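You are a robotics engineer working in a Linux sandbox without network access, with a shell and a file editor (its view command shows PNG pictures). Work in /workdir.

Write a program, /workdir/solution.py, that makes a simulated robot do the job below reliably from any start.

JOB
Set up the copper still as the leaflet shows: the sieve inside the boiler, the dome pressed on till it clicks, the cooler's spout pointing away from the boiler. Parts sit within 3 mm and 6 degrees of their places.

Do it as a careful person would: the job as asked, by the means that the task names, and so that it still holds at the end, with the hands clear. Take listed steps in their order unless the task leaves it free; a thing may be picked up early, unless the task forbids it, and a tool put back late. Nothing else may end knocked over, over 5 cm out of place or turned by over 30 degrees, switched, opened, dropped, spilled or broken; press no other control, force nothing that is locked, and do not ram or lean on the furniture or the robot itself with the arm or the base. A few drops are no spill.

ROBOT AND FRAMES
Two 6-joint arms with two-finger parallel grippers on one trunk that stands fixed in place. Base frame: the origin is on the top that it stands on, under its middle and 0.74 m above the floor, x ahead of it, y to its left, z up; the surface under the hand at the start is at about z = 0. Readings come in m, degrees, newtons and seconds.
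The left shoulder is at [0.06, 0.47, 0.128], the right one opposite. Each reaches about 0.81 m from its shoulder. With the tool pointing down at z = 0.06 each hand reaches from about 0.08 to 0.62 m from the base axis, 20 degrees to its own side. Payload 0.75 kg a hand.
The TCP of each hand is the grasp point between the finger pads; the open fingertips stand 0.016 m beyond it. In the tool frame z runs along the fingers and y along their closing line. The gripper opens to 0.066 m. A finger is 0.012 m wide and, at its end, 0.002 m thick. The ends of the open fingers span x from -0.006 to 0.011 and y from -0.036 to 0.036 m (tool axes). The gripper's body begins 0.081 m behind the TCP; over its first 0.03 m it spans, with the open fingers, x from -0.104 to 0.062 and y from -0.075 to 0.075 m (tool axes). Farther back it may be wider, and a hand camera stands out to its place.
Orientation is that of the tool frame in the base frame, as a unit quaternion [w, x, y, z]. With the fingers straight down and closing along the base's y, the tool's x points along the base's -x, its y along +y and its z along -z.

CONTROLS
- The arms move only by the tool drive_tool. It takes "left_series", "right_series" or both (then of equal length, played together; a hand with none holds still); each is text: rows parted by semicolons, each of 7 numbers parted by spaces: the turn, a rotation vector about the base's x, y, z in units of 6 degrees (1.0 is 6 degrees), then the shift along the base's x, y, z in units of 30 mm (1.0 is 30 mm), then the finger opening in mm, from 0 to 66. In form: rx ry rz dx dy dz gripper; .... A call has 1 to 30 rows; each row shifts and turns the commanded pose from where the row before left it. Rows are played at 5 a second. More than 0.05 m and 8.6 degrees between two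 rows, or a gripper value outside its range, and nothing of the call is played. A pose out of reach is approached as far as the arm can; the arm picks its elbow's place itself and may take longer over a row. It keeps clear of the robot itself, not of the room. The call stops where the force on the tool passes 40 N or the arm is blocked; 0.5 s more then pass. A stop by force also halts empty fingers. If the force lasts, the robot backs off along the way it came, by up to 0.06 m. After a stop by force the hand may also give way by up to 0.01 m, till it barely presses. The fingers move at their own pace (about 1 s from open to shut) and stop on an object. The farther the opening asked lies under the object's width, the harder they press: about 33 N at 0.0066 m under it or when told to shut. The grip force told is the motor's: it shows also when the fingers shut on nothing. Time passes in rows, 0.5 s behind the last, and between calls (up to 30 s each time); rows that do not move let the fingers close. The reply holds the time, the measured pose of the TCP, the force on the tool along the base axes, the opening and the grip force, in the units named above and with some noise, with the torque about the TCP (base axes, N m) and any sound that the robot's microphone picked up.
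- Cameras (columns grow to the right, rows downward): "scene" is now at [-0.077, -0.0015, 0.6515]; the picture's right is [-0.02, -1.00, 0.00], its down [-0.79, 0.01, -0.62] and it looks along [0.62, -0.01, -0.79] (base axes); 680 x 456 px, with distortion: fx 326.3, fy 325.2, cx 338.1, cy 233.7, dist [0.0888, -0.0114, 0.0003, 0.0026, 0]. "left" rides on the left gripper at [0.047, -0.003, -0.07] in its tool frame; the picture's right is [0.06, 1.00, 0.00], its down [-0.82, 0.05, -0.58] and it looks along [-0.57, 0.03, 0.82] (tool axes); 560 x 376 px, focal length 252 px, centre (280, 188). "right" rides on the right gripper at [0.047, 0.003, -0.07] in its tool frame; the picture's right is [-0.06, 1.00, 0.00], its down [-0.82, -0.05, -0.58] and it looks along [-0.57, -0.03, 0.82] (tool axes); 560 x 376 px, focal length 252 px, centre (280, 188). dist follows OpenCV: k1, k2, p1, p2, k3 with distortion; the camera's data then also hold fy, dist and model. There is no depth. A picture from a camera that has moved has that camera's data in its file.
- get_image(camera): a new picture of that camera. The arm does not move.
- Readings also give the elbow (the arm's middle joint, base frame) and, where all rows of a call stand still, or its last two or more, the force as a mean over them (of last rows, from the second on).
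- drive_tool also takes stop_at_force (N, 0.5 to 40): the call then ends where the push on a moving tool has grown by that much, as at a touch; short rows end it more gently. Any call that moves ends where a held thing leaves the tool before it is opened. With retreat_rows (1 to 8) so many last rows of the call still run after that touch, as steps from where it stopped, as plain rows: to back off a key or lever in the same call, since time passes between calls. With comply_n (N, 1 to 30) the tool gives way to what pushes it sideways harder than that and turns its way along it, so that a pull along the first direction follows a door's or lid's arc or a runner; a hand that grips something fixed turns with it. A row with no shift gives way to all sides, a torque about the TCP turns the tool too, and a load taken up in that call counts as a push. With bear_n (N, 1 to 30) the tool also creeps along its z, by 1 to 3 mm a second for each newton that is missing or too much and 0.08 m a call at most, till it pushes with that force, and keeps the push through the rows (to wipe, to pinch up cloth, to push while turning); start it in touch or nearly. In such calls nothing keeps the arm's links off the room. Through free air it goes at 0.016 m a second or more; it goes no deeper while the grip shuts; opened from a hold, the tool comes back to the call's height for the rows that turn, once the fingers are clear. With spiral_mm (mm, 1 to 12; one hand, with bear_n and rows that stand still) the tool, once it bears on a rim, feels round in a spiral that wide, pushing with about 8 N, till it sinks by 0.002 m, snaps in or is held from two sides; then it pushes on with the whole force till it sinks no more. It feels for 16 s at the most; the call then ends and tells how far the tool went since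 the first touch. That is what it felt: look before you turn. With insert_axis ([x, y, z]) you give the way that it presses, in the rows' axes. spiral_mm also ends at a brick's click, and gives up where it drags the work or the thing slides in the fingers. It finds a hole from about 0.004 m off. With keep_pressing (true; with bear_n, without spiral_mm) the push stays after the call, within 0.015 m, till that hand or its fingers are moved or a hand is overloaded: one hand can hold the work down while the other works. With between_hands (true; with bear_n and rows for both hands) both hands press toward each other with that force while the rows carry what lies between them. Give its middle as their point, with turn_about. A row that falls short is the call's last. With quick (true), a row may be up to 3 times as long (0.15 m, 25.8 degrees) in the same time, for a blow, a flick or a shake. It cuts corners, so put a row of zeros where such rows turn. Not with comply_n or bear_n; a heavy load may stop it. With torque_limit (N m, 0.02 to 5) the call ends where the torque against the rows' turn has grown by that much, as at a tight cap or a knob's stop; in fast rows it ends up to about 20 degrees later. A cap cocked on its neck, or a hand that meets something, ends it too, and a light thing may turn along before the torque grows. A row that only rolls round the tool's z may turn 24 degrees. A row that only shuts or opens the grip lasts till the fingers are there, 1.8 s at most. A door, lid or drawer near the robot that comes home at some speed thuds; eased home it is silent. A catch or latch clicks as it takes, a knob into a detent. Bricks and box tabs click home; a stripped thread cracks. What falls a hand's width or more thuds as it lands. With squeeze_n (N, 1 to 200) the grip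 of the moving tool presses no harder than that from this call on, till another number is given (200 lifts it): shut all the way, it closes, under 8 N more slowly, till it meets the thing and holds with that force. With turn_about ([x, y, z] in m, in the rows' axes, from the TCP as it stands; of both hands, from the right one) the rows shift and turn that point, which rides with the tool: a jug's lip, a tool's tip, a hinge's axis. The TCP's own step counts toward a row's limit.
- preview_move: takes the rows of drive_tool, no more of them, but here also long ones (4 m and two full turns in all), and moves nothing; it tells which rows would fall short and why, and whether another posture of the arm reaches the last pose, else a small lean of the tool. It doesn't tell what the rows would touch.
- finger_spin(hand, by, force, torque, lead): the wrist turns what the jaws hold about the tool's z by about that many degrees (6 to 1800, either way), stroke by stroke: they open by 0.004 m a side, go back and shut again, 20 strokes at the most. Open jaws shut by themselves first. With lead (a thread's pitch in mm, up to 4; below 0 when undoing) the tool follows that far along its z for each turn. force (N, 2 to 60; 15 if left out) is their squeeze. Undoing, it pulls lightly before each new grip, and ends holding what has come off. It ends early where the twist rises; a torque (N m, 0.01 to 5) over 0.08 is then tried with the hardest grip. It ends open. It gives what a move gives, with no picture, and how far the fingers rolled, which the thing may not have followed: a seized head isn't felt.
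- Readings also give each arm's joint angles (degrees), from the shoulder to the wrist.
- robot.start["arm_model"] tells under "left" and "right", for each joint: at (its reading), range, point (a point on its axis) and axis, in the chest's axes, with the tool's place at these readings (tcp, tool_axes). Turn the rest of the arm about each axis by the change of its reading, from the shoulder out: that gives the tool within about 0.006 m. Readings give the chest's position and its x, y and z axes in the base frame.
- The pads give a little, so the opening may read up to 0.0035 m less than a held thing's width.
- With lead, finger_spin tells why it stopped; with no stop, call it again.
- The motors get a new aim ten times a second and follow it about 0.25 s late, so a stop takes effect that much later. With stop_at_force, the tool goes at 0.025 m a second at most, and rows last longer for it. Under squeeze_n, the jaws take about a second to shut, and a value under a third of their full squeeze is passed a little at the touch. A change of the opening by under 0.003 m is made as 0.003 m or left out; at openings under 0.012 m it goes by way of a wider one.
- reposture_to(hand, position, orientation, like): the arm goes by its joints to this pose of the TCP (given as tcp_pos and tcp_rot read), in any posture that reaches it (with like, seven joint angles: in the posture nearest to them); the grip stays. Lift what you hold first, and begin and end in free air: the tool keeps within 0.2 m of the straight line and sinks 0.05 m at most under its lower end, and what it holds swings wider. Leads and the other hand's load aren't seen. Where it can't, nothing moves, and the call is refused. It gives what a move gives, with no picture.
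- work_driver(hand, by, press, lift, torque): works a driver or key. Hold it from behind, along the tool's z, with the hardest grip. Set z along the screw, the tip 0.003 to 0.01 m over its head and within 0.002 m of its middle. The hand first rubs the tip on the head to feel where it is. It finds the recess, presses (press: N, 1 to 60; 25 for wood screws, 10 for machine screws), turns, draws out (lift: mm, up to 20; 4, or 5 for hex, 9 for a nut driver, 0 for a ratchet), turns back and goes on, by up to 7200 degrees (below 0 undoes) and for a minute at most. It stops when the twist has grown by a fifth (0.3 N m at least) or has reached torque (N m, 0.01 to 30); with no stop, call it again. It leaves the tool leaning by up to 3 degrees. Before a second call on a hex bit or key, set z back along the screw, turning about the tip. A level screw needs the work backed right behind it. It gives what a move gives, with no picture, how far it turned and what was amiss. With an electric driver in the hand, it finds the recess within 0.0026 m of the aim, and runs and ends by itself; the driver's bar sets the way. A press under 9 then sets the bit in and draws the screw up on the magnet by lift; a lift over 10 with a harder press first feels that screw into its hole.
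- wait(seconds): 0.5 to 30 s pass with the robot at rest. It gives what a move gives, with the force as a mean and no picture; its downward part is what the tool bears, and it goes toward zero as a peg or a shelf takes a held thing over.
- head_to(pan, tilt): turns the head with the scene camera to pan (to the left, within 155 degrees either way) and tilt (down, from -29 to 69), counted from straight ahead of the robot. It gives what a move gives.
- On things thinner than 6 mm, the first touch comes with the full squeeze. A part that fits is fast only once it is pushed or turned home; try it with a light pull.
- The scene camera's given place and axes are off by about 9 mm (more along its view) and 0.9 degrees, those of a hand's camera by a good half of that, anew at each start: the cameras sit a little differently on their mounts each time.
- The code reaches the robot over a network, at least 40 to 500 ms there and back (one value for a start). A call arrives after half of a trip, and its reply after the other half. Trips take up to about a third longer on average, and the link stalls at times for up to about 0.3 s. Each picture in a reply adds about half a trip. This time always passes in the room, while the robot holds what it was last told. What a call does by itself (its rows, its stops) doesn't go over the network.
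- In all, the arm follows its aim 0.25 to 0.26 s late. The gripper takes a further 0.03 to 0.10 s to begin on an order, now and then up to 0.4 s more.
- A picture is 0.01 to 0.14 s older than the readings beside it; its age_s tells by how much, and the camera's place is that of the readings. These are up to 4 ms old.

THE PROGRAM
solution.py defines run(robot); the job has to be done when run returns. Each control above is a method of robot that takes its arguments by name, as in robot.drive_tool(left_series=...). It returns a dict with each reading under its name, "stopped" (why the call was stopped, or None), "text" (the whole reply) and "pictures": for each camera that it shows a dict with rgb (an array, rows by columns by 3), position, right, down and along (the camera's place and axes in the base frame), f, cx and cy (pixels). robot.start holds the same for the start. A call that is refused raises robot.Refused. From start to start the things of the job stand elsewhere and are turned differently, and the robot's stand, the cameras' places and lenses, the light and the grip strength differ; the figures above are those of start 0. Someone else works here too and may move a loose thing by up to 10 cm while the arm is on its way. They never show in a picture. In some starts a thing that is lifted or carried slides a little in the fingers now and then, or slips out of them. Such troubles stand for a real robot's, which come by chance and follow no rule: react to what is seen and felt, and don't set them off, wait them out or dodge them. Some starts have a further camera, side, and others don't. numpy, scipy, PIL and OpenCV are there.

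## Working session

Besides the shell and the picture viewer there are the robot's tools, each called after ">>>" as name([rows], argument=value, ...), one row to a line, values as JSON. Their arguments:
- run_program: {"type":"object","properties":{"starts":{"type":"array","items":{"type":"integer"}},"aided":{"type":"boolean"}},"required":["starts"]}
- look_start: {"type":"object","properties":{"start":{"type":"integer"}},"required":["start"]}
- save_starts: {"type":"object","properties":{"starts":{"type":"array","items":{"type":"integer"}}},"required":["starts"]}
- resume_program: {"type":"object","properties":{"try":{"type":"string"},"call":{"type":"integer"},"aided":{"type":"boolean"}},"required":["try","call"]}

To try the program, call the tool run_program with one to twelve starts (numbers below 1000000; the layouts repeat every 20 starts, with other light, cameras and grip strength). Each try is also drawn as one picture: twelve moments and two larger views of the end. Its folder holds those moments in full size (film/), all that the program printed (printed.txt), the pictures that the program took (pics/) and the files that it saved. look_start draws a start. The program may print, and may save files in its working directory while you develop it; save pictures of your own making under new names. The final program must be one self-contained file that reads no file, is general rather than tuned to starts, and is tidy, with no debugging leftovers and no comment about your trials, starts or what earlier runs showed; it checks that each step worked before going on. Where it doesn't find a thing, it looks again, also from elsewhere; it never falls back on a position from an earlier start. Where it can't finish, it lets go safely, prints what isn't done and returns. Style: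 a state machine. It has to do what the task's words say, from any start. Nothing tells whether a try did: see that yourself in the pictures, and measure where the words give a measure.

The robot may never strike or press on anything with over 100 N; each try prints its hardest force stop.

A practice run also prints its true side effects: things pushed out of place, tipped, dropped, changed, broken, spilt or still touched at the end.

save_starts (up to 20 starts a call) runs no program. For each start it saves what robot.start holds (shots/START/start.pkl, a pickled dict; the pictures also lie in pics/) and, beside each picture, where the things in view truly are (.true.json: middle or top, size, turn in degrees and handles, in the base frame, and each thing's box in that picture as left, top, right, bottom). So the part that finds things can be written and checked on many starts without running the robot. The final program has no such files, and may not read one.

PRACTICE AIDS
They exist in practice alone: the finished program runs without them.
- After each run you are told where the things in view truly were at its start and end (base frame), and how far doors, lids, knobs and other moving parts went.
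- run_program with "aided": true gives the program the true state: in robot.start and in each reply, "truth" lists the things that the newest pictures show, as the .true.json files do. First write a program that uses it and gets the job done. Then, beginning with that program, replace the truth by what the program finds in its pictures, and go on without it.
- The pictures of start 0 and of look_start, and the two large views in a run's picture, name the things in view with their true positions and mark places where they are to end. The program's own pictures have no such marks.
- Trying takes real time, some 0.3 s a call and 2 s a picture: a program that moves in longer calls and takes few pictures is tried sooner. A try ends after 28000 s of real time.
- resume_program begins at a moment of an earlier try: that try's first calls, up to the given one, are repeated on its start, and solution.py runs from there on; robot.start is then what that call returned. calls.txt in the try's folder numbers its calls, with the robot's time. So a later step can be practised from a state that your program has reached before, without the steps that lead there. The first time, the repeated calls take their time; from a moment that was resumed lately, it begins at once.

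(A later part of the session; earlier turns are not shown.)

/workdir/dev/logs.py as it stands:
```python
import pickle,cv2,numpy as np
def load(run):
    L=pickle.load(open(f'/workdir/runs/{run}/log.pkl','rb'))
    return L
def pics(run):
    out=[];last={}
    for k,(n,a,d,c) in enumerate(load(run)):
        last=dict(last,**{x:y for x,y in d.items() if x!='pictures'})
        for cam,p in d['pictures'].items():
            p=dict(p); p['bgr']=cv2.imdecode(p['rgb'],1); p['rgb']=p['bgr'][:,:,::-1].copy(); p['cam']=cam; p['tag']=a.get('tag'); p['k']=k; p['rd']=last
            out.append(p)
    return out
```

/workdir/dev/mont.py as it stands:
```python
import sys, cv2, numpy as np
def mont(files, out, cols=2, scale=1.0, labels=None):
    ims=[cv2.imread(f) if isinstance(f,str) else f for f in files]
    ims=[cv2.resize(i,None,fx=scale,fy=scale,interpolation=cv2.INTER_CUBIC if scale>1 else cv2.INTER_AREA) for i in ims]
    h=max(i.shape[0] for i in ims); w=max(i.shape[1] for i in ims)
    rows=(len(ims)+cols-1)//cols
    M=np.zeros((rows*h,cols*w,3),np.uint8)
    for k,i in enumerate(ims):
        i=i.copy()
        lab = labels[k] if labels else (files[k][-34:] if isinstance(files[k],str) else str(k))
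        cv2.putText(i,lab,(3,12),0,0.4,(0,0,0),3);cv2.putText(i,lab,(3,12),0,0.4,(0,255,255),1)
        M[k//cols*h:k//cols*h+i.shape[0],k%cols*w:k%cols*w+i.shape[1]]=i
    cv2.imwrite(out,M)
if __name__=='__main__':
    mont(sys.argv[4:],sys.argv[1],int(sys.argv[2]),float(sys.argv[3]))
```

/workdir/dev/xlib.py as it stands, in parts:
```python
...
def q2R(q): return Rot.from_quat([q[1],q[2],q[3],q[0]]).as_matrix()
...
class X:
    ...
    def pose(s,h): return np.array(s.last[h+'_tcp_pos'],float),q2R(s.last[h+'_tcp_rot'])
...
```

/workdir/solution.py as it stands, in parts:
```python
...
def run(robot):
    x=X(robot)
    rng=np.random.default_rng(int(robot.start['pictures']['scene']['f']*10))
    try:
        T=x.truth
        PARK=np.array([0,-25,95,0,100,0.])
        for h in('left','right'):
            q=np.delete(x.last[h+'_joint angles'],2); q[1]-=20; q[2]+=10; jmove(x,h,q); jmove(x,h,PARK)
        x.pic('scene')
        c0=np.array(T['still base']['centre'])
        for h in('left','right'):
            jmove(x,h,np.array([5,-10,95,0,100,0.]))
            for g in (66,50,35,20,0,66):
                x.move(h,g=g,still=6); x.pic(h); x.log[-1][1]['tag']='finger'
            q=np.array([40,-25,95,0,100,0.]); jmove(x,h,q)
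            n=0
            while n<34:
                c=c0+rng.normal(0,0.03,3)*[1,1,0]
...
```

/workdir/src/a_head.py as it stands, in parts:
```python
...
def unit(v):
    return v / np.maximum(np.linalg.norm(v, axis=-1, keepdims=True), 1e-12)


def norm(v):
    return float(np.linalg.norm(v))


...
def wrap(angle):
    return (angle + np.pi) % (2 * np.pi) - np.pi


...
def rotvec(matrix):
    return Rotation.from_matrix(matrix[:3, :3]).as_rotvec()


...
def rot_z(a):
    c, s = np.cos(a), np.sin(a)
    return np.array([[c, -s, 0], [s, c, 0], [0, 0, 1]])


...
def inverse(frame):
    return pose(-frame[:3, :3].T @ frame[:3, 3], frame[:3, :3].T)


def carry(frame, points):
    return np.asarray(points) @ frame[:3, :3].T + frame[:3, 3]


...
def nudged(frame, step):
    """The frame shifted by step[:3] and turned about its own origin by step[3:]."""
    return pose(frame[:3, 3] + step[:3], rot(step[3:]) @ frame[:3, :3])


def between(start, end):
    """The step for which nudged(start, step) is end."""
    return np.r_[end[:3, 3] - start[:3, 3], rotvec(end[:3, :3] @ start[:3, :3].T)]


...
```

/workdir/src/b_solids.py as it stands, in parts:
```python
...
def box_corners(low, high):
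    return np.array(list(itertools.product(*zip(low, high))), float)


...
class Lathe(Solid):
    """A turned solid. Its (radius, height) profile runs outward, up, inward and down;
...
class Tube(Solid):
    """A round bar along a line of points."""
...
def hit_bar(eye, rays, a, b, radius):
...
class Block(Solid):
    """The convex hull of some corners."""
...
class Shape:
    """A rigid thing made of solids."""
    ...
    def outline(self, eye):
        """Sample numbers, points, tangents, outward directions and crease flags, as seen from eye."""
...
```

View /workdir/tmp/m.png

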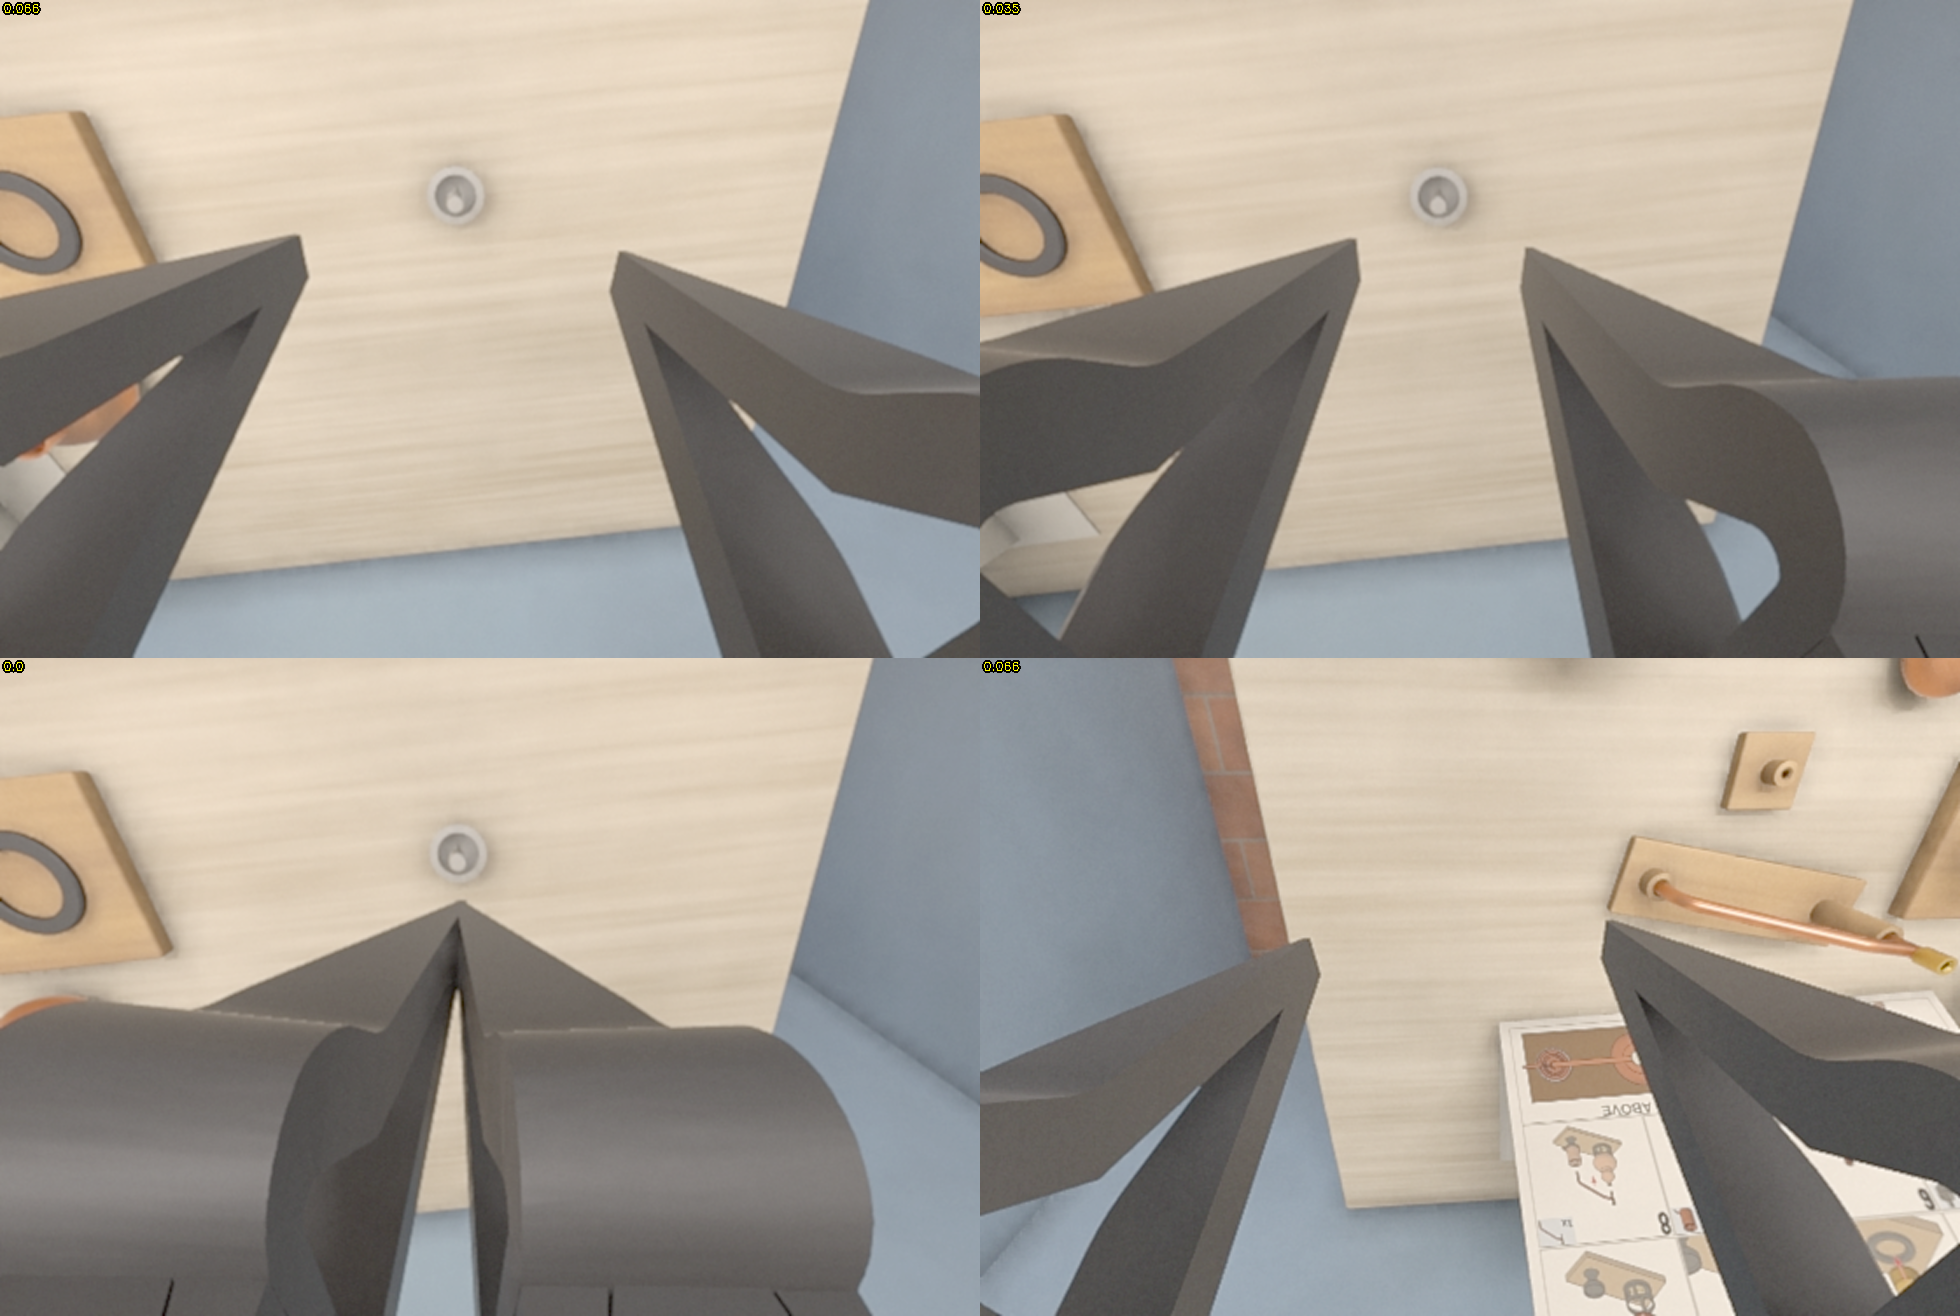

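```bash
cd /workdir
cat > src/d_vision.py <<'E'

# ---------------------------------------------------------------- pictures

TABLE_TONE = np.array([5.05, 0.14, 0.25])   # a light wooden top, as tone() gives it
DIRECTIONS = 12


def tone(rgb):
    """Log brightness, log red over green and log green over blue."""
    logs = np.log(rgb + np.float32(6))
    return np.stack([np.log(rgb.mean(axis=-1) + 6), logs[..., 0] - logs[..., 1], logs[..., 1] - logs[..., 2]], -1)


def ramp(value, low, high):
    return np.clip((value - low) / (high - low), 0, 1)


def likeness(material, inner, outer):
    """How much a step between two tones (taken relative to the table's) looks like a material's border."""
    light, red, yellow = np.moveaxis(inner, -1, 0)
    lighter, redder, yellower = np.moveaxis(inner - outer, -1, 0)
    if material in (IRON, ROBOT):
        return ramp(-light, 0.35, 0.7) * ramp(-lighter, 0.05, 0.3) * ramp(-red, -0.45, -0.25)
    if material == COPPER:
        return ramp(red, 0.14, 0.3) * ramp(redder, 0.01, 0.08) * ramp(red - 0.5 * yellow, 0, 0.1)
    if material == WOOD:
        return ramp(red, 0.04, 0.12) * ramp(-red, -0.45, -0.33) * ramp(redder + yellower, 0.04, 0.14)
    if material == BRASS:
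        return ramp(yellow - red, 0.08, 0.22) * ramp(yellower - redder, 0.02, 0.12) * ramp(light, -1.6, -1.2)
    return (ramp(-red - yellow, -0.25, -0.02) * ramp(light, -1.2, -0.8)
            * np.maximum(ramp(-redder - yellower, -0.03, 0.04), ramp(lighter, 0.2, 0.5)))


class Picture:
    def __init__(self, data):
        self.rgb = cv2.GaussianBlur(np.asarray(data["rgb"], np.float32), (0, 0), 0.6)
        self.size = np.array(self.rgb.shape[1::-1])
        self.focal = np.array([data["f"], data.get("fy", data["f"])])
        self.centre = np.array([data["cx"], data["cy"]]) - 0.5
        self.distortion = np.asarray(data.get("dist", np.zeros(5)), float)
        axes = Rotation.from_matrix(np.c_[data["right"], data["down"], data["along"]]).as_matrix()
        self.told = pose(data["position"], axes)
        tones = tone(self.rgb[::5, ::5].reshape(-1, 3))
        self.table = TABLE_TONE
        for width in ((0.7, 0.14, 0.2), (0.5, 0.06, 0.08)):
            alike = (np.abs(tones - self.table) < width).all(axis=1)
            if alike.sum() > 50:
                self.table = np.median(tones[alike], axis=0)
        self.borders, self.maps = None, {}

    def project(self, camera, points):
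        local = (points - camera[:3, 3]) @ camera[:3, :3]
        flat = local[..., :2] / np.maximum(local[..., 2:], 1e-4)
        if self.distortion.any():
            k1, k2, p1, p2, k3 = self.distortion
            x, y = np.moveaxis(np.clip(flat, -2, 2), -1, 0)
            r2 = np.minimum(x * x + y * y, 3)
            flat = flat * (1 + r2 * (k1 + r2 * (k2 + r2 * k3)))[..., None] + np.stack(
                [2 * p1 * x * y + p2 * (r2 + 2 * x * x), p1 * (r2 + 2 * y * y) + 2 * p2 * x * y], -1)
        return flat * self.focal + self.centre

    def rays(self, camera, pixels):
        flat = ((np.asarray(pixels, float) - self.centre) / self.focal).reshape(-1, 1, 2)
        flat = cv2.undistortPoints(flat, np.eye(3), self.distortion)[:, 0]
        return unit(np.c_[flat, np.ones(len(flat))]) @ camera[:3, :3].T

    def holds(self, pixels, margin=3):
        return ((pixels > margin) & (pixels < self.size - 1 - margin)).all(axis=-1)

    def sample(self, pixels):
        return cv2.remap(self.rgb, pixels.astype(np.float32), None, cv2.INTER_CUBIC,
                         borderMode=cv2.BORDER_REPLICATE).clip(0, 255)

    def find_borders(self):
        smooth = cv2.GaussianBlur(self.rgb, (0, 0), 0.8)
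        mixed = smooth + 1.5 * (smooth - smooth.mean(axis=2, keepdims=True))
        dx, dy = cv2.Sobel(mixed, -1, 1, 0), cv2.Sobel(mixed, -1, 0, 1)
        rows, columns = np.nonzero(cv2.Canny(dx.astype(np.int16), dy.astype(np.int16), 16, 30, L2gradient=True))
        dx, dy = dx[rows, columns], dy[rows, columns]
        angle = np.arctan2(2 * dot(dx, dy), dot(dx, dx) - dot(dy, dy)) / 2
        pixels, step = np.c_[columns, rows], 1.7 * np.c_[np.cos(angle), np.sin(angle)]
        spots = np.clip(np.round([pixels - step, pixels + step]).astype(int), 0, self.size - 1)
        behind, ahead = tone(self.rgb[spots[..., 1], spots[..., 0]]) - self.table
        return np.r_[pixels, pixels], np.r_[angle, angle + np.pi], np.r_[behind, ahead], np.r_[ahead, behind]

    def distances(self, material):
        """For each outward direction, every pixel's distance to such a border of the material."""
        if material not in self.maps:
            self.borders = self.borders or self.find_borders()
            pixels, angles, inner, outer = self.borders
            alike = likeness(material, inner, outer) > 0.35
            pixels, angles, maps = pixels[alike], angles[alike], []
            for k in range(DIRECTIONS):
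                facing = np.abs(wrap(angles - 2 * np.pi * k / DIRECTIONS)) < 2 * np.pi / DIRECTIONS
                blank = np.ones(self.rgb.shape[:2], np.uint8)
                blank[pixels[facing, 1], pixels[facing, 0]] = 0
                maps.append(np.minimum(cv2.distanceTransform(blank, cv2.DIST_L2, 3), 300))
            self.maps[material] = np.array(maps)
        return self.maps[material]

    def closeness(self, outline, pixels, blur):
        """How well the outline lies on borders, for each set of pixels that it might be drawn at."""
        spots = np.clip((pixels + 0.5).astype(int), 0, self.size - 1)
        direction = np.round(np.arctan2(*outline.normal.T[::-1]) / (2 * np.pi) * DIRECTIONS).astype(int) % DIRECTIONS
        distance = np.zeros(pixels.shape[:2], np.float32)
        for material in np.unique(outline.material):
            own = outline.material == material
            distance[:, own] = self.distances(material)[direction[own], spots[:, own, 1], spots[:, own, 0]]
        return np.where(self.holds(pixels, 0), 1 / (1 + (distance / blur) ** 2), 0.15).mean(axis=1)

    def steps(self, outline, reach, count=4):
        """The likeliest edges across each sample of an outline: their offsets in pixels and their weights."""
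        offsets = np.arange(-reach - 2, reach + 2.1, 0.5)
        line = outline.pixel[:, None] + offsets[:, None] * outline.normal[:, None]
        side = (outline.normal[:, ::-1] * [1, -1])[:, None]
        colours = (self.sample(line - side) + self.sample(line) + self.sample(line + side)) / 3
        change = colours[:, 2:] - colours[:, :-2]
        grey = change.mean(axis=2)
        strength = np.sqrt(grey ** 2 + 1.5 * ((change - grey[..., None]) ** 2).sum(axis=2))
        before, peak, after = strength[:, 2:-4], strength[:, 3:-3], strength[:, 4:-2]
        tones = tone(colours) - self.table
        alike = np.zeros(peak.shape)
        for material in np.unique(outline.material):
            own = outline.material == material
            alike[own] = likeness(material, tones[own, 1:-7], tones[own, 7:-1])
        alike[~outline.border] = 0.4
        weight = ((peak > before) & (peak >= after)) * ramp(peak, 1.5, 4) * peak / (peak + 6) * (0.04 + 0.96 * alike)
        place = offsets[4:-4] + 0.25 * (after - before) / np.maximum(2 * peak - before - after, 1e-6)
        best = np.argsort(-weight, axis=1)[:, :count]
        weight = np.take_along_axis(weight, best, 1)
        return np.where(weight > 0, np.take_along_axis(place, best, 1), 0), weight


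class Outline:
    """Visible samples of things' edges, as columns of equal length."""

    def __init__(self, **columns):
        self.__dict__.update(columns)

    def __len__(self):
        return len(self.point)

    def __getitem__(self, chosen):
        return Outline(**{name: column[chosen] for name, column in vars(self).items()})

    def thinned(self, count):
        return self[np.unique(np.linspace(0, len(self) - 1, min(count, len(self))).astype(int))]


def cast(eye, rays, bodies, bars=()):
    """Distance and material of what each ray meets first."""
    depth, material = np.full(len(rays), np.inf), np.full(len(rays), TABLE)
    for shape, frame in bodies.values():
        found, kind = shape.hit(carry(inverse(frame), eye), rays @ frame[:3, :3])
        material, depth = np.where(found < depth, kind, material), np.minimum(found, depth)
    for a, b, radius in bars:
        found = hit_bar(eye, rays, a, b, radius)
        material, depth = np.where(found < depth, ROBOT, material), np.minimum(found, depth)
    return depth, material


def trace(picture, camera, bodies, names, bars=(), spacing=3.0):
    """The outline that the named bodies should show, with all bodies and bars hiding what lies behind them."""
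    eye, pieces = camera[:3, 3], []
    for k, name in enumerate(names):
        shape, frame = bodies[name]
        number, point, tangent, outward, crease = shape.outline(carry(inverse(frame), eye))
        pieces.append((np.full(len(number), k), number, carry(frame, point), tangent @ frame[:3, :3].T,
                       outward @ frame[:3, :3].T, ~crease, shape.materials[number]))
    labels = "body", "number", "point", "tangent", "outward", "border", "material"
    line = Outline(**{label: np.concatenate(column) for label, column in zip(labels, zip(*pieces))})
    line.pixel = picture.project(camera, line.point)
    line = line[picture.holds(line.pixel) & (unit(line.point - eye) @ camera[:3, 2] > 0.5)]
    line.flow = np.stack([picture.project(camera, line.point + 1e-5 * axis) - line.pixel
                          for axis in np.eye(3)], -1) / 1e-5
    normal = unit(dot(line.flow, line.tangent[:, None]))[:, ::-1] * [1, -1]
    line.normal = normal * np.where(dot(normal, dot(line.flow, line.outward[:, None])) < 0, -1, 1)[:, None]
    cell = np.c_[line.pixel // spacing, np.round(line.normal), line.body].astype(int) @ [1, 1 << 10, 1 << 20, 1 << 23, 1 << 26]
    order = np.lexsort((line.number * 7919 % 101, cell))
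    rank = np.arange(len(order)) - np.searchsorted(cell[order], cell[order])
    line, cell = line[order[rank < 3]], cell[order[rank < 3]]
    distance = np.linalg.norm(line.point - eye, axis=1)
    rays = (line.point - eye) / distance[:, None]
    shown = np.flatnonzero(cast(eye, rays, bodies, bars)[0] > distance - 0.5 * MM)
    shown = shown[np.unique(cell[shown], return_index=True)[1]]
    line = line[shown]
    line.pull = np.einsum("ni,nij->nj", line.normal, line.flow)
    beside = cast(eye, unit(rays[shown] + unit(line.pull) * 2 / picture.focal[0]), bodies)[1]
    line.border &= beside != line.material
    return line[~(np.isin(line.material, (IRON, ROBOT)) & np.isin(beside, (IRON, ROBOT)))]

E
cat > dev/shp.py <<'E'
import sys,json,os
for f in ('a_head','b_solids','d_vision'): exec(open(f'/workdir/src/{f}.py').read())
from logs import *
PAR=dict(
 base=dict(t=16,hx=135,hy=65,rx=-65,ri=24,ro=36,rh=4,px=90,fr=24,fh=2,sr=14,s0=26,s1=48,dr=33,d0=58,top=70,di=31),
 burner=dict(r=23,h=18,r2=7,h2=25,h3=30,r3=3,top=35),
 trivet=dict(ro=41,ri=37,h0=7,h1=42,top=50,ro2=41,ri2=37,w=5,l0=37.5,l1=40.5),
 boiler=dict(r0=30,r1=36,r2=43,r3=48.5,r4=50,r5=48,r6=42,r7=33,nr=24,nz=58,top=76,ni=22.2),
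 sieve=dict(r=17,fr=20,f0=19,f1=21,fi=14.5,sr=2.5,kr=6,k0=33,top=47),
 dome=dict(sr=20,sz=6,r0=23,r1=27,r2=29,r3=27.5,r4=22,r5=14,nr=9,nz=44,top=60,ni=7),
 cooler=dict(r=29,h=72,ri=26,nr=9,top=84,ni=7,sz=20,sx=50,sx2=55,sz2=13,sr=3),
 thermometer=dict(r=15,h=17,top=28,sr=3),
 pipe=dict(r=5,D=156,b0=86,br=6.5,top=101,z0=80,x1=30,z1=84,x2=148,z2=47,z3=37,l0=49,bi=4),
 rest=dict(hx=102.5,hy=30,t=10,r=9,x0=-78,x1=78,h0=73,h1=24),
 stand=dict(h=25,t=10,r=8,top=28),
 finger=dict(a=6,a2=6,t=2,b=18,b2=18,yi=3,yo=28,y0=0,top=16),
)
if os.path.exists('/workdir/dev/par.json'):
    for k,v in json.load(open('/workdir/dev/par.json')).items(): PAR[k].update({a:b for a,b in v.items() if a in PAR[k]})
class NS:
    def __init__(s,d): s.__dict__.update(d)
def make(name,par=None,side=1):
    p=NS(par or PAR[name])
    if name=='base':
        return Shape(Block(WOOD,box_corners((-p.hx,-p.hy,0),(p.hx,p.hy,p.t))),
          Lathe(IRON,[(p.ri,p.t),(p.ro,p.t),(p.ro,p.t+p.rh-1),(p.ro-1,p.t+p.rh),(p.ri+1,p.t+p.rh),(p.ri,p.t+p.rh-1)],p.rx),
          Lathe(IRON,[(0,p.t),(p.fr,p.t),(p.fr,p.t+p.fh),(p.sr,p.s0),(p.sr,p.s1),(p.dr,p.d0),(p.dr,p.top),(p.di,p.top),(p.di-1,p.top-1),(p.di-1,63),(0,63)],p.px))
    if name=='burner':
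        return Shape(Lathe(BRASS,[(0,0),(p.r,0),(p.r,p.h),(p.r2,p.h2),(p.r2,p.h3),(0,p.h3)]),Lathe(STEEL,[(0,p.h3-1),(p.r3,p.h3-1),(p.r3,p.top),(0,p.top)]))
    if name=='trivet':
        return Shape(Lathe(IRON,[(p.ri,0),(p.ro,0),(p.ro,p.h0),(p.ri,p.h0)]),Lathe(IRON,[(p.ri2,p.h1),(p.ro2,p.h1),(p.ro2,p.top),(p.ri2+1,p.top),(p.ri2,p.top-1)]),
          *[Block(IRON,box_corners((p.l0,-p.w,p.h0-1),(p.l1,p.w,p.h1+1))@rot_z(k*np.pi/2+np.pi/4).T) for k in range(4)])
    if name=='boiler':
        return Shape(Lathe(COPPER,[(0,0),(p.r0,0),(p.r1,5),(p.r2,12),(p.r3,21),(p.r4,30),(p.r5,38),(p.r6,47),(p.r7,54),(p.nr,p.nz),(p.nr,p.top,1),(p.ni,p.top,1),(p.ni-1,p.top-1),(p.ni-1,60),(0,60)]))
    if name=='sieve':
        return Shape(Lathe(STEEL,[(0,0),(p.r,0),(p.r,p.f0),(p.fr,p.f0),(p.fr,p.f1),(p.fi,p.f1,1),(p.fi,2),(p.sr,2),(p.sr,p.k0),(p.kr,p.k0),(p.kr,p.top-1),(p.kr-1,p.top),(0,p.top)]))
    if name=='dome':
        return Shape(Lathe(COPPER,[(0,0),(p.sr,0),(p.sr,p.sz),(p.r0,p.sz+.01),(p.r1,14),(p.r2,21),(p.r3,28),(p.r4,34),(p.r5,40),(p.nr,p.nz),(p.nr,p.top,1),(p.ni,p.top,1),(p.ni-1,p.top-1),(p.ni-1,50),(0,50)]))
    if name=='cooler':
        return Shape(Lathe(COPPER,[(0,0),(p.r,0),(p.r,p.h),(p.ri,p.h,1),(p.ri,62),(p.nr,62),(p.nr,p.top,1),(p.ni,p.top,1),(p.ni-1,p.top-1),(p.ni-1,74),(0,74)]),
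          Tube(COPPER,[(28,0,p.sz),(p.sx,0,p.sz),(p.sx2,0,p.sz2)],p.sr))
    if name=='thermometer':
        return Shape(Lathe(STEEL,[(0,0),(p.sr,0),(p.sr,p.h),(p.r,p.h),(p.r,p.top,1),(0,p.top)]))
    if name=='pipe':
        x=-78
        return Shape(Lathe(BRASS,[(0,p.b0),(p.br,p.b0),(p.br,p.top),(p.bi,p.top,1),(p.bi,p.b0+2),(0,p.b0+2)],x),
          Lathe(COPPER,[(0,p.l0),(p.r,p.l0),(p.r,p.b0+1),(0,p.b0+1)],x),Lathe(COPPER,[(0,0),(p.r,0),(p.r,20),(0,21)],x+p.D),
          Tube(COPPER,[(x+3,0,p.z0),(x+p.x1,0,p.z1),(x+p.x2,0,p.z2),(x+p.D,0,p.z3),(x+p.D,0,20)],p.r))
    if name=='rest':
        return Shape(Block(WOOD,box_corners((-p.hx,-p.hy,0),(p.hx,p.hy,p.t))),*[Lathe(WOOD,[(0,p.t-2),(p.r,p.t-2),(p.r,h),(0,h)],x) for x,h in((p.x0,p.h0),(p.x1,p.h1))])
    if name=='stand':
        return Shape(Block(WOOD,box_corners((-p.h,-p.h,0),(p.h,p.h,p.t))),Lathe(WOOD,[(0,p.t-2),(p.r,p.t-2),(p.r,p.top,1),(4,p.top,1),(4,12),(0,12)]))
    if name=='finger':
        c=[(p.a,p.y0,p.top),(-p.a2,p.y0,p.top),(p.a,p.y0+p.t,p.top),(-p.a2,p.y0+p.t,p.top),(p.b,p.yi,-45),(-p.b2,p.yi,-45),(p.b,p.yo,-45),(-p.b2,p.yo,-45)]
        return Shape(Block(ROBOT,np.array(c)*[1,side,1]),Block(ROBOT,box_corners((-20,4,-80),(24,60,-34))*[1,side,1],False))
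NAMES={'still base':'base','spirit burner':'burner','iron trivet':'trivet','copper boiler':'boiler','herb sieve':'sieve','copper dome':'dome','copper cooler':'cooler','swan neck pipe':'pipe','still thermometer':'thermometer','small wooden stand':'stand','pipe rest':'rest'}
def true_pose(t):
    n=NAMES[t['name']]; R=rot_z(t['yaw']*DEG); c=np.array([*t['centre'][:2],t['foot_top_z'][0]])
    if n=='cooler': c=c-R@[.0145,0,0]
    return pose(c,R)
def mount(h):
    s=1 if h=='left' else -1
    R=Rotation.from_matrix(np.array([[.06*s,1,0],[-.82,.05*s,-.575],[-.575,.034*s,.82]]).T).as_matrix()
    return pose((.047,-.003*s,-.07),R)
def draw(pic,line,off=None,w=None,scale=2):
    im=cv2.resize(pic.rgb[:,:,::-1].clip(0,255).astype(np.uint8),None,fx=scale,fy=scale,interpolation=cv2.INTER_CUBIC)
    for k,u in enumerate(line.pixel):
        c=(0,255,0) if w is None or w[k]>0.1 else (0,0,255)
        if c[1] and not line.border[k]: c=(255,255,0)
        x,y=np.round((u+.5)*scale-.5).astype(int); im[y,x]=c
        if scale<3: im[y,x+1]=c
        else: im[y:y+2,x:x+2]=c
    return im
def cam_jac(line,cam):
    return -np.c_[line.pull,np.cross(line.point-cam[:3,3],line.pull)]
def choose(off,w,pred,sig):
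    sc=w/(1+((off-pred[:,None])/sig)**2)**2
    k=sc.argmax(1); i=np.arange(len(k)); return off[i,k],sc[i,k]
rng=np.random.default_rng(0)
def coarse(pic,cam,bodies,names,sd):
    line=trace(pic,cam,bodies,names); line=line[line.border].thinned(200)
    if len(line)<20: return cam,0
    J=-np.concatenate([line.flow,np.cross((line.point-cam[:3,3])[:,None],line.flow)],2)*sd
    A=J.reshape(-1,6); U,S,Vt=np.linalg.svd(A/np.sqrt(len(line)),full_matrices=False); B=A@Vt.T
    Z=rng.normal(size=(2000,6)); blur=max(2,S[0]/4)
    while True:
        sc=pic.closeness(line,line.pixel+(Z@B.T).reshape(len(Z),-1,2),blur)-0.003*(Z**2).sum(1)
        o=np.argsort(-sc)[:20]
        if blur<1.6: break
        Z=np.r_[Z[o],np.repeat(Z[o],30,0)+rng.normal(size=(600,6))*np.minimum(.5,blur*.6/S)]; blur*=.75
    return nudged(cam,(Z[o[0]]@Vt)*sd),sc[o[0]]
def fine(pic,cam,bodies_fn,names,sd,reaches=(5,3)):
    cam0=cam
    for reach in reaches:
        line=trace(pic,cam,bodies_fn(cam),names)
        if len(line)<20: return cam,line,np.zeros(len(line)),np.zeros(len(line)),np.diag(1/sd**2)
        off,w=pic.steps(line,reach); J=cam_jac(line,cam); d=np.zeros(6); e0=between(cam0,cam)
        for sig in np.geomspace(reach,1,6):
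            o,ww=choose(off,w,J@d,sig); H=J.T@(J*ww[:,None])+np.diag(1/sd**2)
            d=np.linalg.solve(H,J.T@(ww*o)-e0/sd**2)
        cam=nudged(cam,d)
    return cam,line,o-J@d,ww,H
E
cat > dev/fitfinger.py <<'E'
from shp import *
from mont import mont
np.set_printoptions(precision=2,suppress=True,linewidth=150)
import glob
G=[]
for r in sorted(glob.glob('/workdir/runs/005*')):
    P=pics(os.path.basename(r))
    for h in HANDS:
        G.append([h,mount(h),[(Picture(p),p['rd'][h+'_finger_gap']) for p in P if p['tag']=='finger' and p['cam']==h][:4]])
sd=np.array([.003]*3+[.4*DEG]*3)
def bod(gap,F): return {'a':(F[0],pose((0,gap/2,0))),'b':(F[1],pose((0,-gap/2,0)))}
par=PAR['finger']; keys=[k for k in par if k!='top']
for it in range(7):
    F=[make('finger',par,s) for s in(1,-1)]
    FD=[[make('finger',dict(par,**{k:par[k]+1e-4}),s) for s in(1,-1)] for k in keys]
    n=len(keys)+6*len(G); H=np.zeros((n,n)); g=np.zeros(n); H[:len(keys),:len(keys)]=np.eye(len(keys))*.01; ims=[]; rs=[]
    for j,(h,cam,L) in enumerate(G):
        if it<2: cam,sc=coarse(L[0][0],cam,bod(L[0][1],F),'ab',sd); G[j][1]=cam
        idx=np.r_[np.arange(len(keys)),len(keys)+6*j+np.arange(6)]
        for pic,gap in L:
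            B=bod(gap,F); line=trace(pic,cam,B,'ab'); off,w=pic.steps(line,[25,15,8,4,3,3,3][it]); o,ww=choose(off,w,np.zeros(len(line)),[20,10,5,2,1,1,1][it])
            Js=np.zeros((len(line),len(keys)))
            for b,nm in enumerate('ab'):
                eye=carry(inverse(B[nm][1]),cam[:3,3]); n0,p0=F[b].outline(eye)[:2]; m=line.body==b
                for k in range(len(keys)):
                    Js[m,k]=dot(FD[k][b].edges[line.number[m],:3]-F[b].edges[line.number[m],:3],line.pull[m])/1e-4
            J=np.c_[Js,cam_jac(line,cam)]
            H[np.ix_(idx,idx)]+=J.T@(J*ww[:,None]); g[idx]+=J.T@(ww*o); rs.append(np.sqrt((ww*o*o).sum()/ww.sum()))
            if j==1: ims.append(draw(pic,line,o,ww))
        i6=idx[-6:]; H[i6,i6]+=1/sd**2; g[i6]-=between(mount(h),cam)/sd**2
    d=np.linalg.solve(H,g)
    for k,v in zip(keys,d): par[k]+=v
    for j in range(len(G)): G[j][1]=nudged(G[j][1],d[len(keys)+6*j:][:6])
    print(it,np.mean(rs),{k:round(float(v),2) for k,v in par.items()})
E=np.array([between(mount(h),cam)*([1000]*3+[1/DEG]*3) for h,cam,L in G]); print(E,E.mean(0),E.std(0))
mont([ims[0],ims[3]],'/workdir/tmp/m.png',2,0.8)
json.dump(PAR,open('/workdir/dev/par.json','w'))
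pickle.dump([g[:2] for g in G],open('/workdir/tmp/mounts.pkl','wb'))
E
cd dev; python3 - <<'E'
from shp import *
from xlib import q2R
for h in HANDS:
    M=[inverse(pose(p['rd'][h+'_tcp_pos'],q2R(p['rd'][h+'_tcp_rot'])))@Picture(p).told for p in pics('005_start3') if p['cam']==h]
    E=np.array([between(mount(h),m) for m in M]); m=nudged(mount(h),np.median(E,0)); print(m.round(5),rotvec(m).round(5),E.std(0))
for i in range(20):
    s=pickle.load(open(f'/workdir/shots/{i}/start.pkl','rb'))['pictures']; print(s['scene']['f'],s['scene']['dist'],s['scene']['model'],s['left']['f'],s['right']['cx'],'dist' in s['left'])
E
time python3 fitfinger.py
```

```text
[[ 6.0600e-02 -8.1714e-01 -5.7325e-01  4.7360e-02]
 [ 9.9816e-01  4.9560e-02  3.4870e-02 -2.8600e-03]
 [-8.0000e-05 -5.7431e-01  8.1864e-01 -6.9310e-02]
 [ 0.0000e+00  0.0000e+00  0.0000e+00  1.0000e+00]] [-0.4896  -0.46066  1.45897] [0.00023705 0.00022896 0.00017682 0.00113258 0.00120748 0.00085801]
[[-5.9850e-02 -8.1706e-01 -5.7344e-01  4.7220e-02]
 [ 9.9821e-01 -4.9150e-02 -3.4150e-02  2.9700e-03]
 [-2.8000e-04 -5.7446e-01  8.1854e-01 -7.0460e-02]
 [ 0.0000e+00  0.0000e+00  0.0000e+00  1.0000e+00]] [-0.4687  -0.4972   1.57469] [0.00038937 0.00043163 0.00021036 0.00150808 0.00138337 0.00091228]
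326.3 [ 0.0888 -0.0114  0.0003  0.0026  0.    ] radial 252.1 280.0 False
339.9 [ 0.0888 -0.0114  0.0003  0.0026  0.    ] radial 252.1 280.0 False
348.5 [ 0.0888 -0.0114  0.0003  0.0026  0.    ] radial 252.1 280.0 False
272.8 [ 0.0888 -0.0114  0.0003  0.0026  0.    ] radial 252.1 280.0 False
267.9 [ 0.0888 -0.0114  0.0003  0.0026  0.    ] radial 252.1 280.0 False
260.5 [ 0.0888 -0.0114  0.0003  0.0026  0.    ] radial 252.1 280.0 False
266.7 [ 0.0888 -0.0114  0.0003  0.0026  0.    ] radial 252.1 280.0 False
284.1 [ 0.0888 -0.0114  0.0003  0.0026  0.    ] radial 252.1 280.0 False
347.8 [ 0.0888 -0.0114  0.0003  0.0026  0.    ] radial 252.1 280.0 False
318.2 [ 0.0888 -0.0114  0.0003  0.0026  0.    ] radial 252.1 280.0 False
266.8 [ 0.0888 -0.0114  0.0003  0.0026  0.    ] radial 252.1 280.0 False
259.4 [ 0.0888 -0.0114  0.0003  0.0026  0.    ] radial 252.1 280.0 False
258.6 [ 0.0888 -0.0114  0.0003  0.0026  0.    ] radial 252.1 280.0 False
348.6 [ 0.0888 -0.0114  0.0003  0.0026  0.    ] radial 252.1 280.0 False
290.3 [ 0.0888 -0.0114  0.0003  0.0026  0.    ] radial 252.1 280.0 False
275.9 [ 0.0888 -0.0114  0.0003  0.0026  0.    ] radial 252.1 280.0 False
310.0 [ 0.0888 -0.0114  0.0003  0.0026  0.    ] radial 252.1 280.0 False
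326.8 [ 0.0888 -0.0114  0.0003  0.0026  0.    ] radial 252.1 280.0 False
265.2 [ 0.0888 -0.0114  0.0003  0.0026  0.    ] radial 252.1 280.0 False
350.3 [ 0.0888 -0.0114  0.0003  0.0026  0.    ] radial 252.1 280.0 False
0 2.3992135319544174 {'a': 5.35, 'a2': 4.73, 't': 1.71, 'b': 18.46, 'b2': 23.16, 'yi': 5.39, 'yo': 28.69, 'y0': 0.3, 'top': 16.0}
1 0.599257474084298 {'a': 5.89, 'a2': 4.01, 't': 1.6, 'b': 19.17, 'b2': 24.29, 'yi': 5.83, 'yo': 27.66, 'y0': 0.14, 'top': 16.0}
2 0.29891339513690546 {'a': 6.38, 'a2': 3.54, 't': 1.57, 'b': 19.15, 'b2': 24.62, 'yi': 5.98, 'yo': 28.28, 'y0': 0.07, 'top': 16.0}
3 0.17696887676739184 {'a': 6.72, 'a2': 3.22, 't': 1.56, 'b': 19.19, 'b2': 24.85, 'yi': 6.08, 'yo': 28.56, 'y0': 0.02, 'top': 16.0}
4 0.13528928329904227 {'a': 6.96, 'a2': 2.99, 't': 1.57, 'b': 19.2, 'b2': 25.01, 'yi': 6.16, 'yo': 28.82, 'y0': -0.02, 'top': 16.0}
5 0.13110931417918298 {'a': 7.04, 'a2': 2.91, 't': 1.58, 'b': 19.2, 'b2': 25.08, 'yi': 6.19, 'yo': 28.95, 'y0': -0.04, 'top': 16.0}
6 0.13070421582300645 {'a': 7.1, 'a2': 2.85, 't': 1.59, 'b': 19.2, 'b2': 25.13, 'yi': 6.21, 'yo': 29.01, 'y0': -0.05, 'top': 16.0}
[[ 5.43 -1.98 -4.61 -0.24  0.22 -0.21]
 [ 0.74  4.61 -8.59  0.05 -0.34  0.07]
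 [ 2.33 -0.35 -2.28 -0.62  0.42  0.2 ]
 [ 1.05  6.21 -6.35  0.42 -0.21  0.16]
 [-4.28 -1.3   1.13 -0.31  0.04 -0.61]
 [-8.82 -3.48 10.26 -0.06  0.07  0.29]
 [-0.42  0.78 -3.48  0.08 -0.71 -0.15]
 [ 1.22  0.5  -3.92  0.79  0.59  0.58]
 [-2.2   6.1   1.08 -0.41  0.23  0.2 ]
 [ 5.42  2.37 -1.55 -0.29  0.08  0.06]
 [ 7.43 -5.28 -8.64 -0.03  0.04 -0.06]
 [ 1.02  3.55 -2.1  -0.11 -0.7   0.49]
 [ 4.22 -2.05 -8.26  0.06  0.01 -0.44]
 [-7.02  1.53  4.63  0.02  0.1  -0.07]
 [-1.42 -4.17 -3.9  -0.22 -0.34  0.48]
 [-4.7  -2.16 -1.55  0.25  0.09 -0.16]] [-0.    0.3  -2.38 -0.04 -0.03  0.05] [4.44 3.44 4.83 0.33 0.35 0.32]
real	0m8.407s
user	0m10.396s
sys	0m0.473s
```

View /workdir/tmp/m.png

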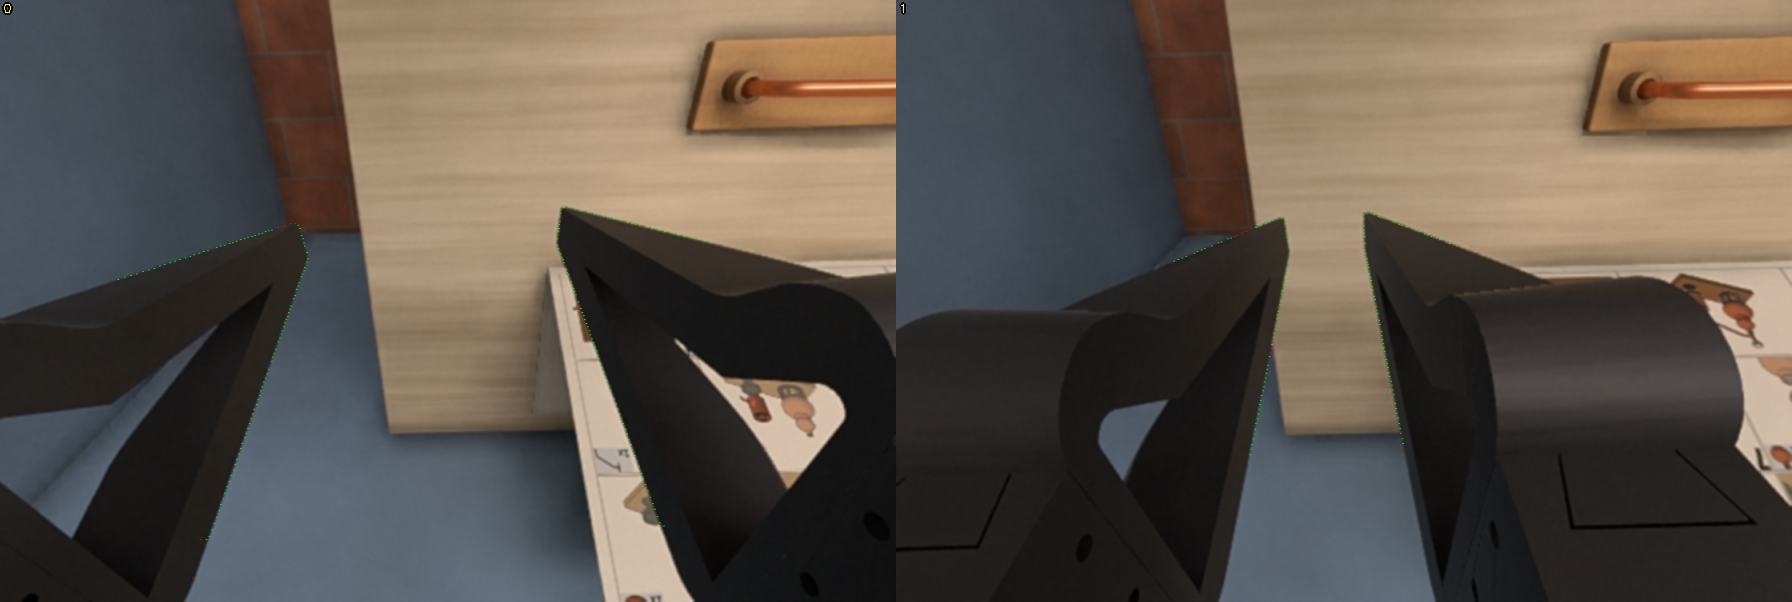

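```bash
cd /workdir/dev; cat > initposes.py <<'E'
from shp import *
import glob,time
cv2.setNumThreads(1)
S={n:make(n) for n in PAR if n!='finger'}; F=[make('finger',None,s) for s in(1,-1)]
def fingers(tool,gap): return {'a':(F[0],tool@pose((0,gap/2,0))),'b':(F[1],tool@pose((0,-gap/2,0)))}
for run in sys.argv[1:]:
    P=pics(run); L=load(run); W={}
    for n,a,d,c in L:
        for t in d.get('truth',[]):
            if t['name'] in NAMES: W[NAMES[t['name']]]=true_pose(t)
    if run=='004_start1': del W['trivet']
    if run=='004_start21': W['sieve'][:2,3]=.15,.269
    M={}
    sdm=np.array([.005]*3+[.35*DEG]*3)
    for h in HANDS:
        Q=[p for p in P if p['cam']==h and p['tag']=='finger'][:4] or [p for p in P if p['cam']==h][1:3]
        cam,_=coarse(Picture(Q[0]),mount(h),fingers(np.eye(4),.066),'ab',sdm)
        Hs=np.diag(1/sdm**2); g=np.zeros(6)
        for p in Q:
            cam,line,r,w,H=fine(Picture(p),cam,lambda c:fingers(np.eye(4),p['rd'][h+'_finger_gap']),'ab',sdm,(8,4,3))
            Hs=Hs+H; g+=H@between(mount(h),cam)
        M[h]=nudged(mount(h),np.linalg.solve(Hs,g))
    out=[]; t=time.time()
    for i,p in enumerate(P):
        h=p['cam']
        if h=='scene': continue
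        pic=Picture(p); gap=p['rd'][h+'_finger_gap']
        cam=pic.told@inverse(mount(h))@M[h]
        fn=lambda c:{**{n:(S[n],W[n]) for n in W},**fingers(c@inverse(M[h]),gap)}
        sd=np.array([.007]*3+[2.5*DEG]*3)
        cam,sc=coarse(pic,cam,fn(cam),list(W),sd)
        cam,sc=coarse(pic,cam,fn(cam),list(W),sd*.6)
        cam,line,r,w,H=fine(pic,cam,fn,list(W),sd)
        out.append([i,cam,sc,w.mean() if len(w) else 0])
    print(run,time.time()-t,len(out),np.round(np.percentile([o[2] for o in out],[0,10,50,90]),2),np.round(np.percentile([o[3] for o in out],[0,10,50,90]),2))
    pickle.dump(dict(W=W,M=M,C=out),open(f'/workdir/tmp/ba_{run}.pkl','wb'))
E
cat > showba.py <<'E'
from shp import *
from mont import mont
S={n:make(n) for n in PAR if n!='finger'}; F=[make('finger',None,s) for s in(1,-1)]
def fingers(tool,gap): return {'a':(F[0],tool@pose((0,gap/2,0))),'b':(F[1],tool@pose((0,-gap/2,0)))}
ims=[];lab=[];cache={}
for a in sys.argv[1:]:
    a=a.split(':'); run=a[0]
    if run not in cache: cache[run]=pics(run)
    D=pickle.load(open(f'/workdir/tmp/ba_{run}.pkl','rb')); i,cam=D['C'][int(a[1])][:2]; p=cache[run][i]; h=p['cam']; pic=Picture(p); W=D['W']
    B={**{n:(S[n],W[n]) for n in W},**fingers(cam@inverse(D['M'][h]),p['rd'][h+'_finger_gap'])}
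    line=trace(pic,cam,B,list(W)); off,w=pic.steps(line,3); o,ww=choose(off,w,np.zeros(len(line)),1)
    if len(a)>2:
        u=line.pixel[line.body==list(W).index(a[2])]; c=(u.min(0)+u.max(0))/2; r=(u.max(0)-u.min(0)).max()/2+5; s=max(2,int(240/r))
        im=cv2.copyMakeBorder(draw(pic,line,o,ww,s),240,240,240,240,0); x,y=(c*s).astype(int); im=im[y:y+480,x:x+480]
    else: im=draw(pic,line,o,ww)
    ims.append(im); lab.append(':'.join(a))
mont(ims,'/workdir/tmp/m.png',4 if len(a)>2 else 2,1 if len(a)>2 else .85,lab)
E
export OMP_NUM_THREADS=1 OPENBLAS_NUM_THREADS=1; python3 initposes.py 004_start21 005_start3 005_start7 005_start9 005_start13 & python3 initposes.py 004_start1 005_start17 005_start19 005_start26 005_start35; wait; python3 showba.py 005_start3:10 005_start9:70 004_start21:24 004_start21:49
```

```text
004_start1 10.56423568725586 55 [0.   0.59 0.67 0.73] [0.   0.3  0.37 0.42]
005_start17 22.453856706619263 106 [0.57 0.58 0.64 0.72] [0.25 0.28 0.32 0.39]
005_start19 23.232438564300537 106 [0.55 0.59 0.65 0.72] [0.28 0.31 0.36 0.43]
005_start26 24.019022703170776 106 [0.53 0.61 0.67 0.77] [0.27 0.33 0.38 0.51]
005_start35 23.798436880111694 106 [0.57 0.61 0.64 0.71] [0.26 0.32 0.36 0.44]
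004_start21 11.170795440673828 55 [0.51 0.59 0.65 0.72] [0.24 0.31 0.35 0.41]
005_start3 23.00346827507019 106 [0.52 0.58 0.64 0.73] [0.25 0.29 0.35 0.39]
005_start7 22.980590343475342 106 [0.54 0.56 0.63 0.74] [0.22 0.28 0.35 0.51]
005_start9 23.46461296081543 106 [0.51 0.57 0.64 0.72] [0.28 0.29 0.34 0.44]
005_start13 24.530565977096558 106 [0.52 0.58 0.63 0.69] [0.26 0.3  0.34 0.39]
```

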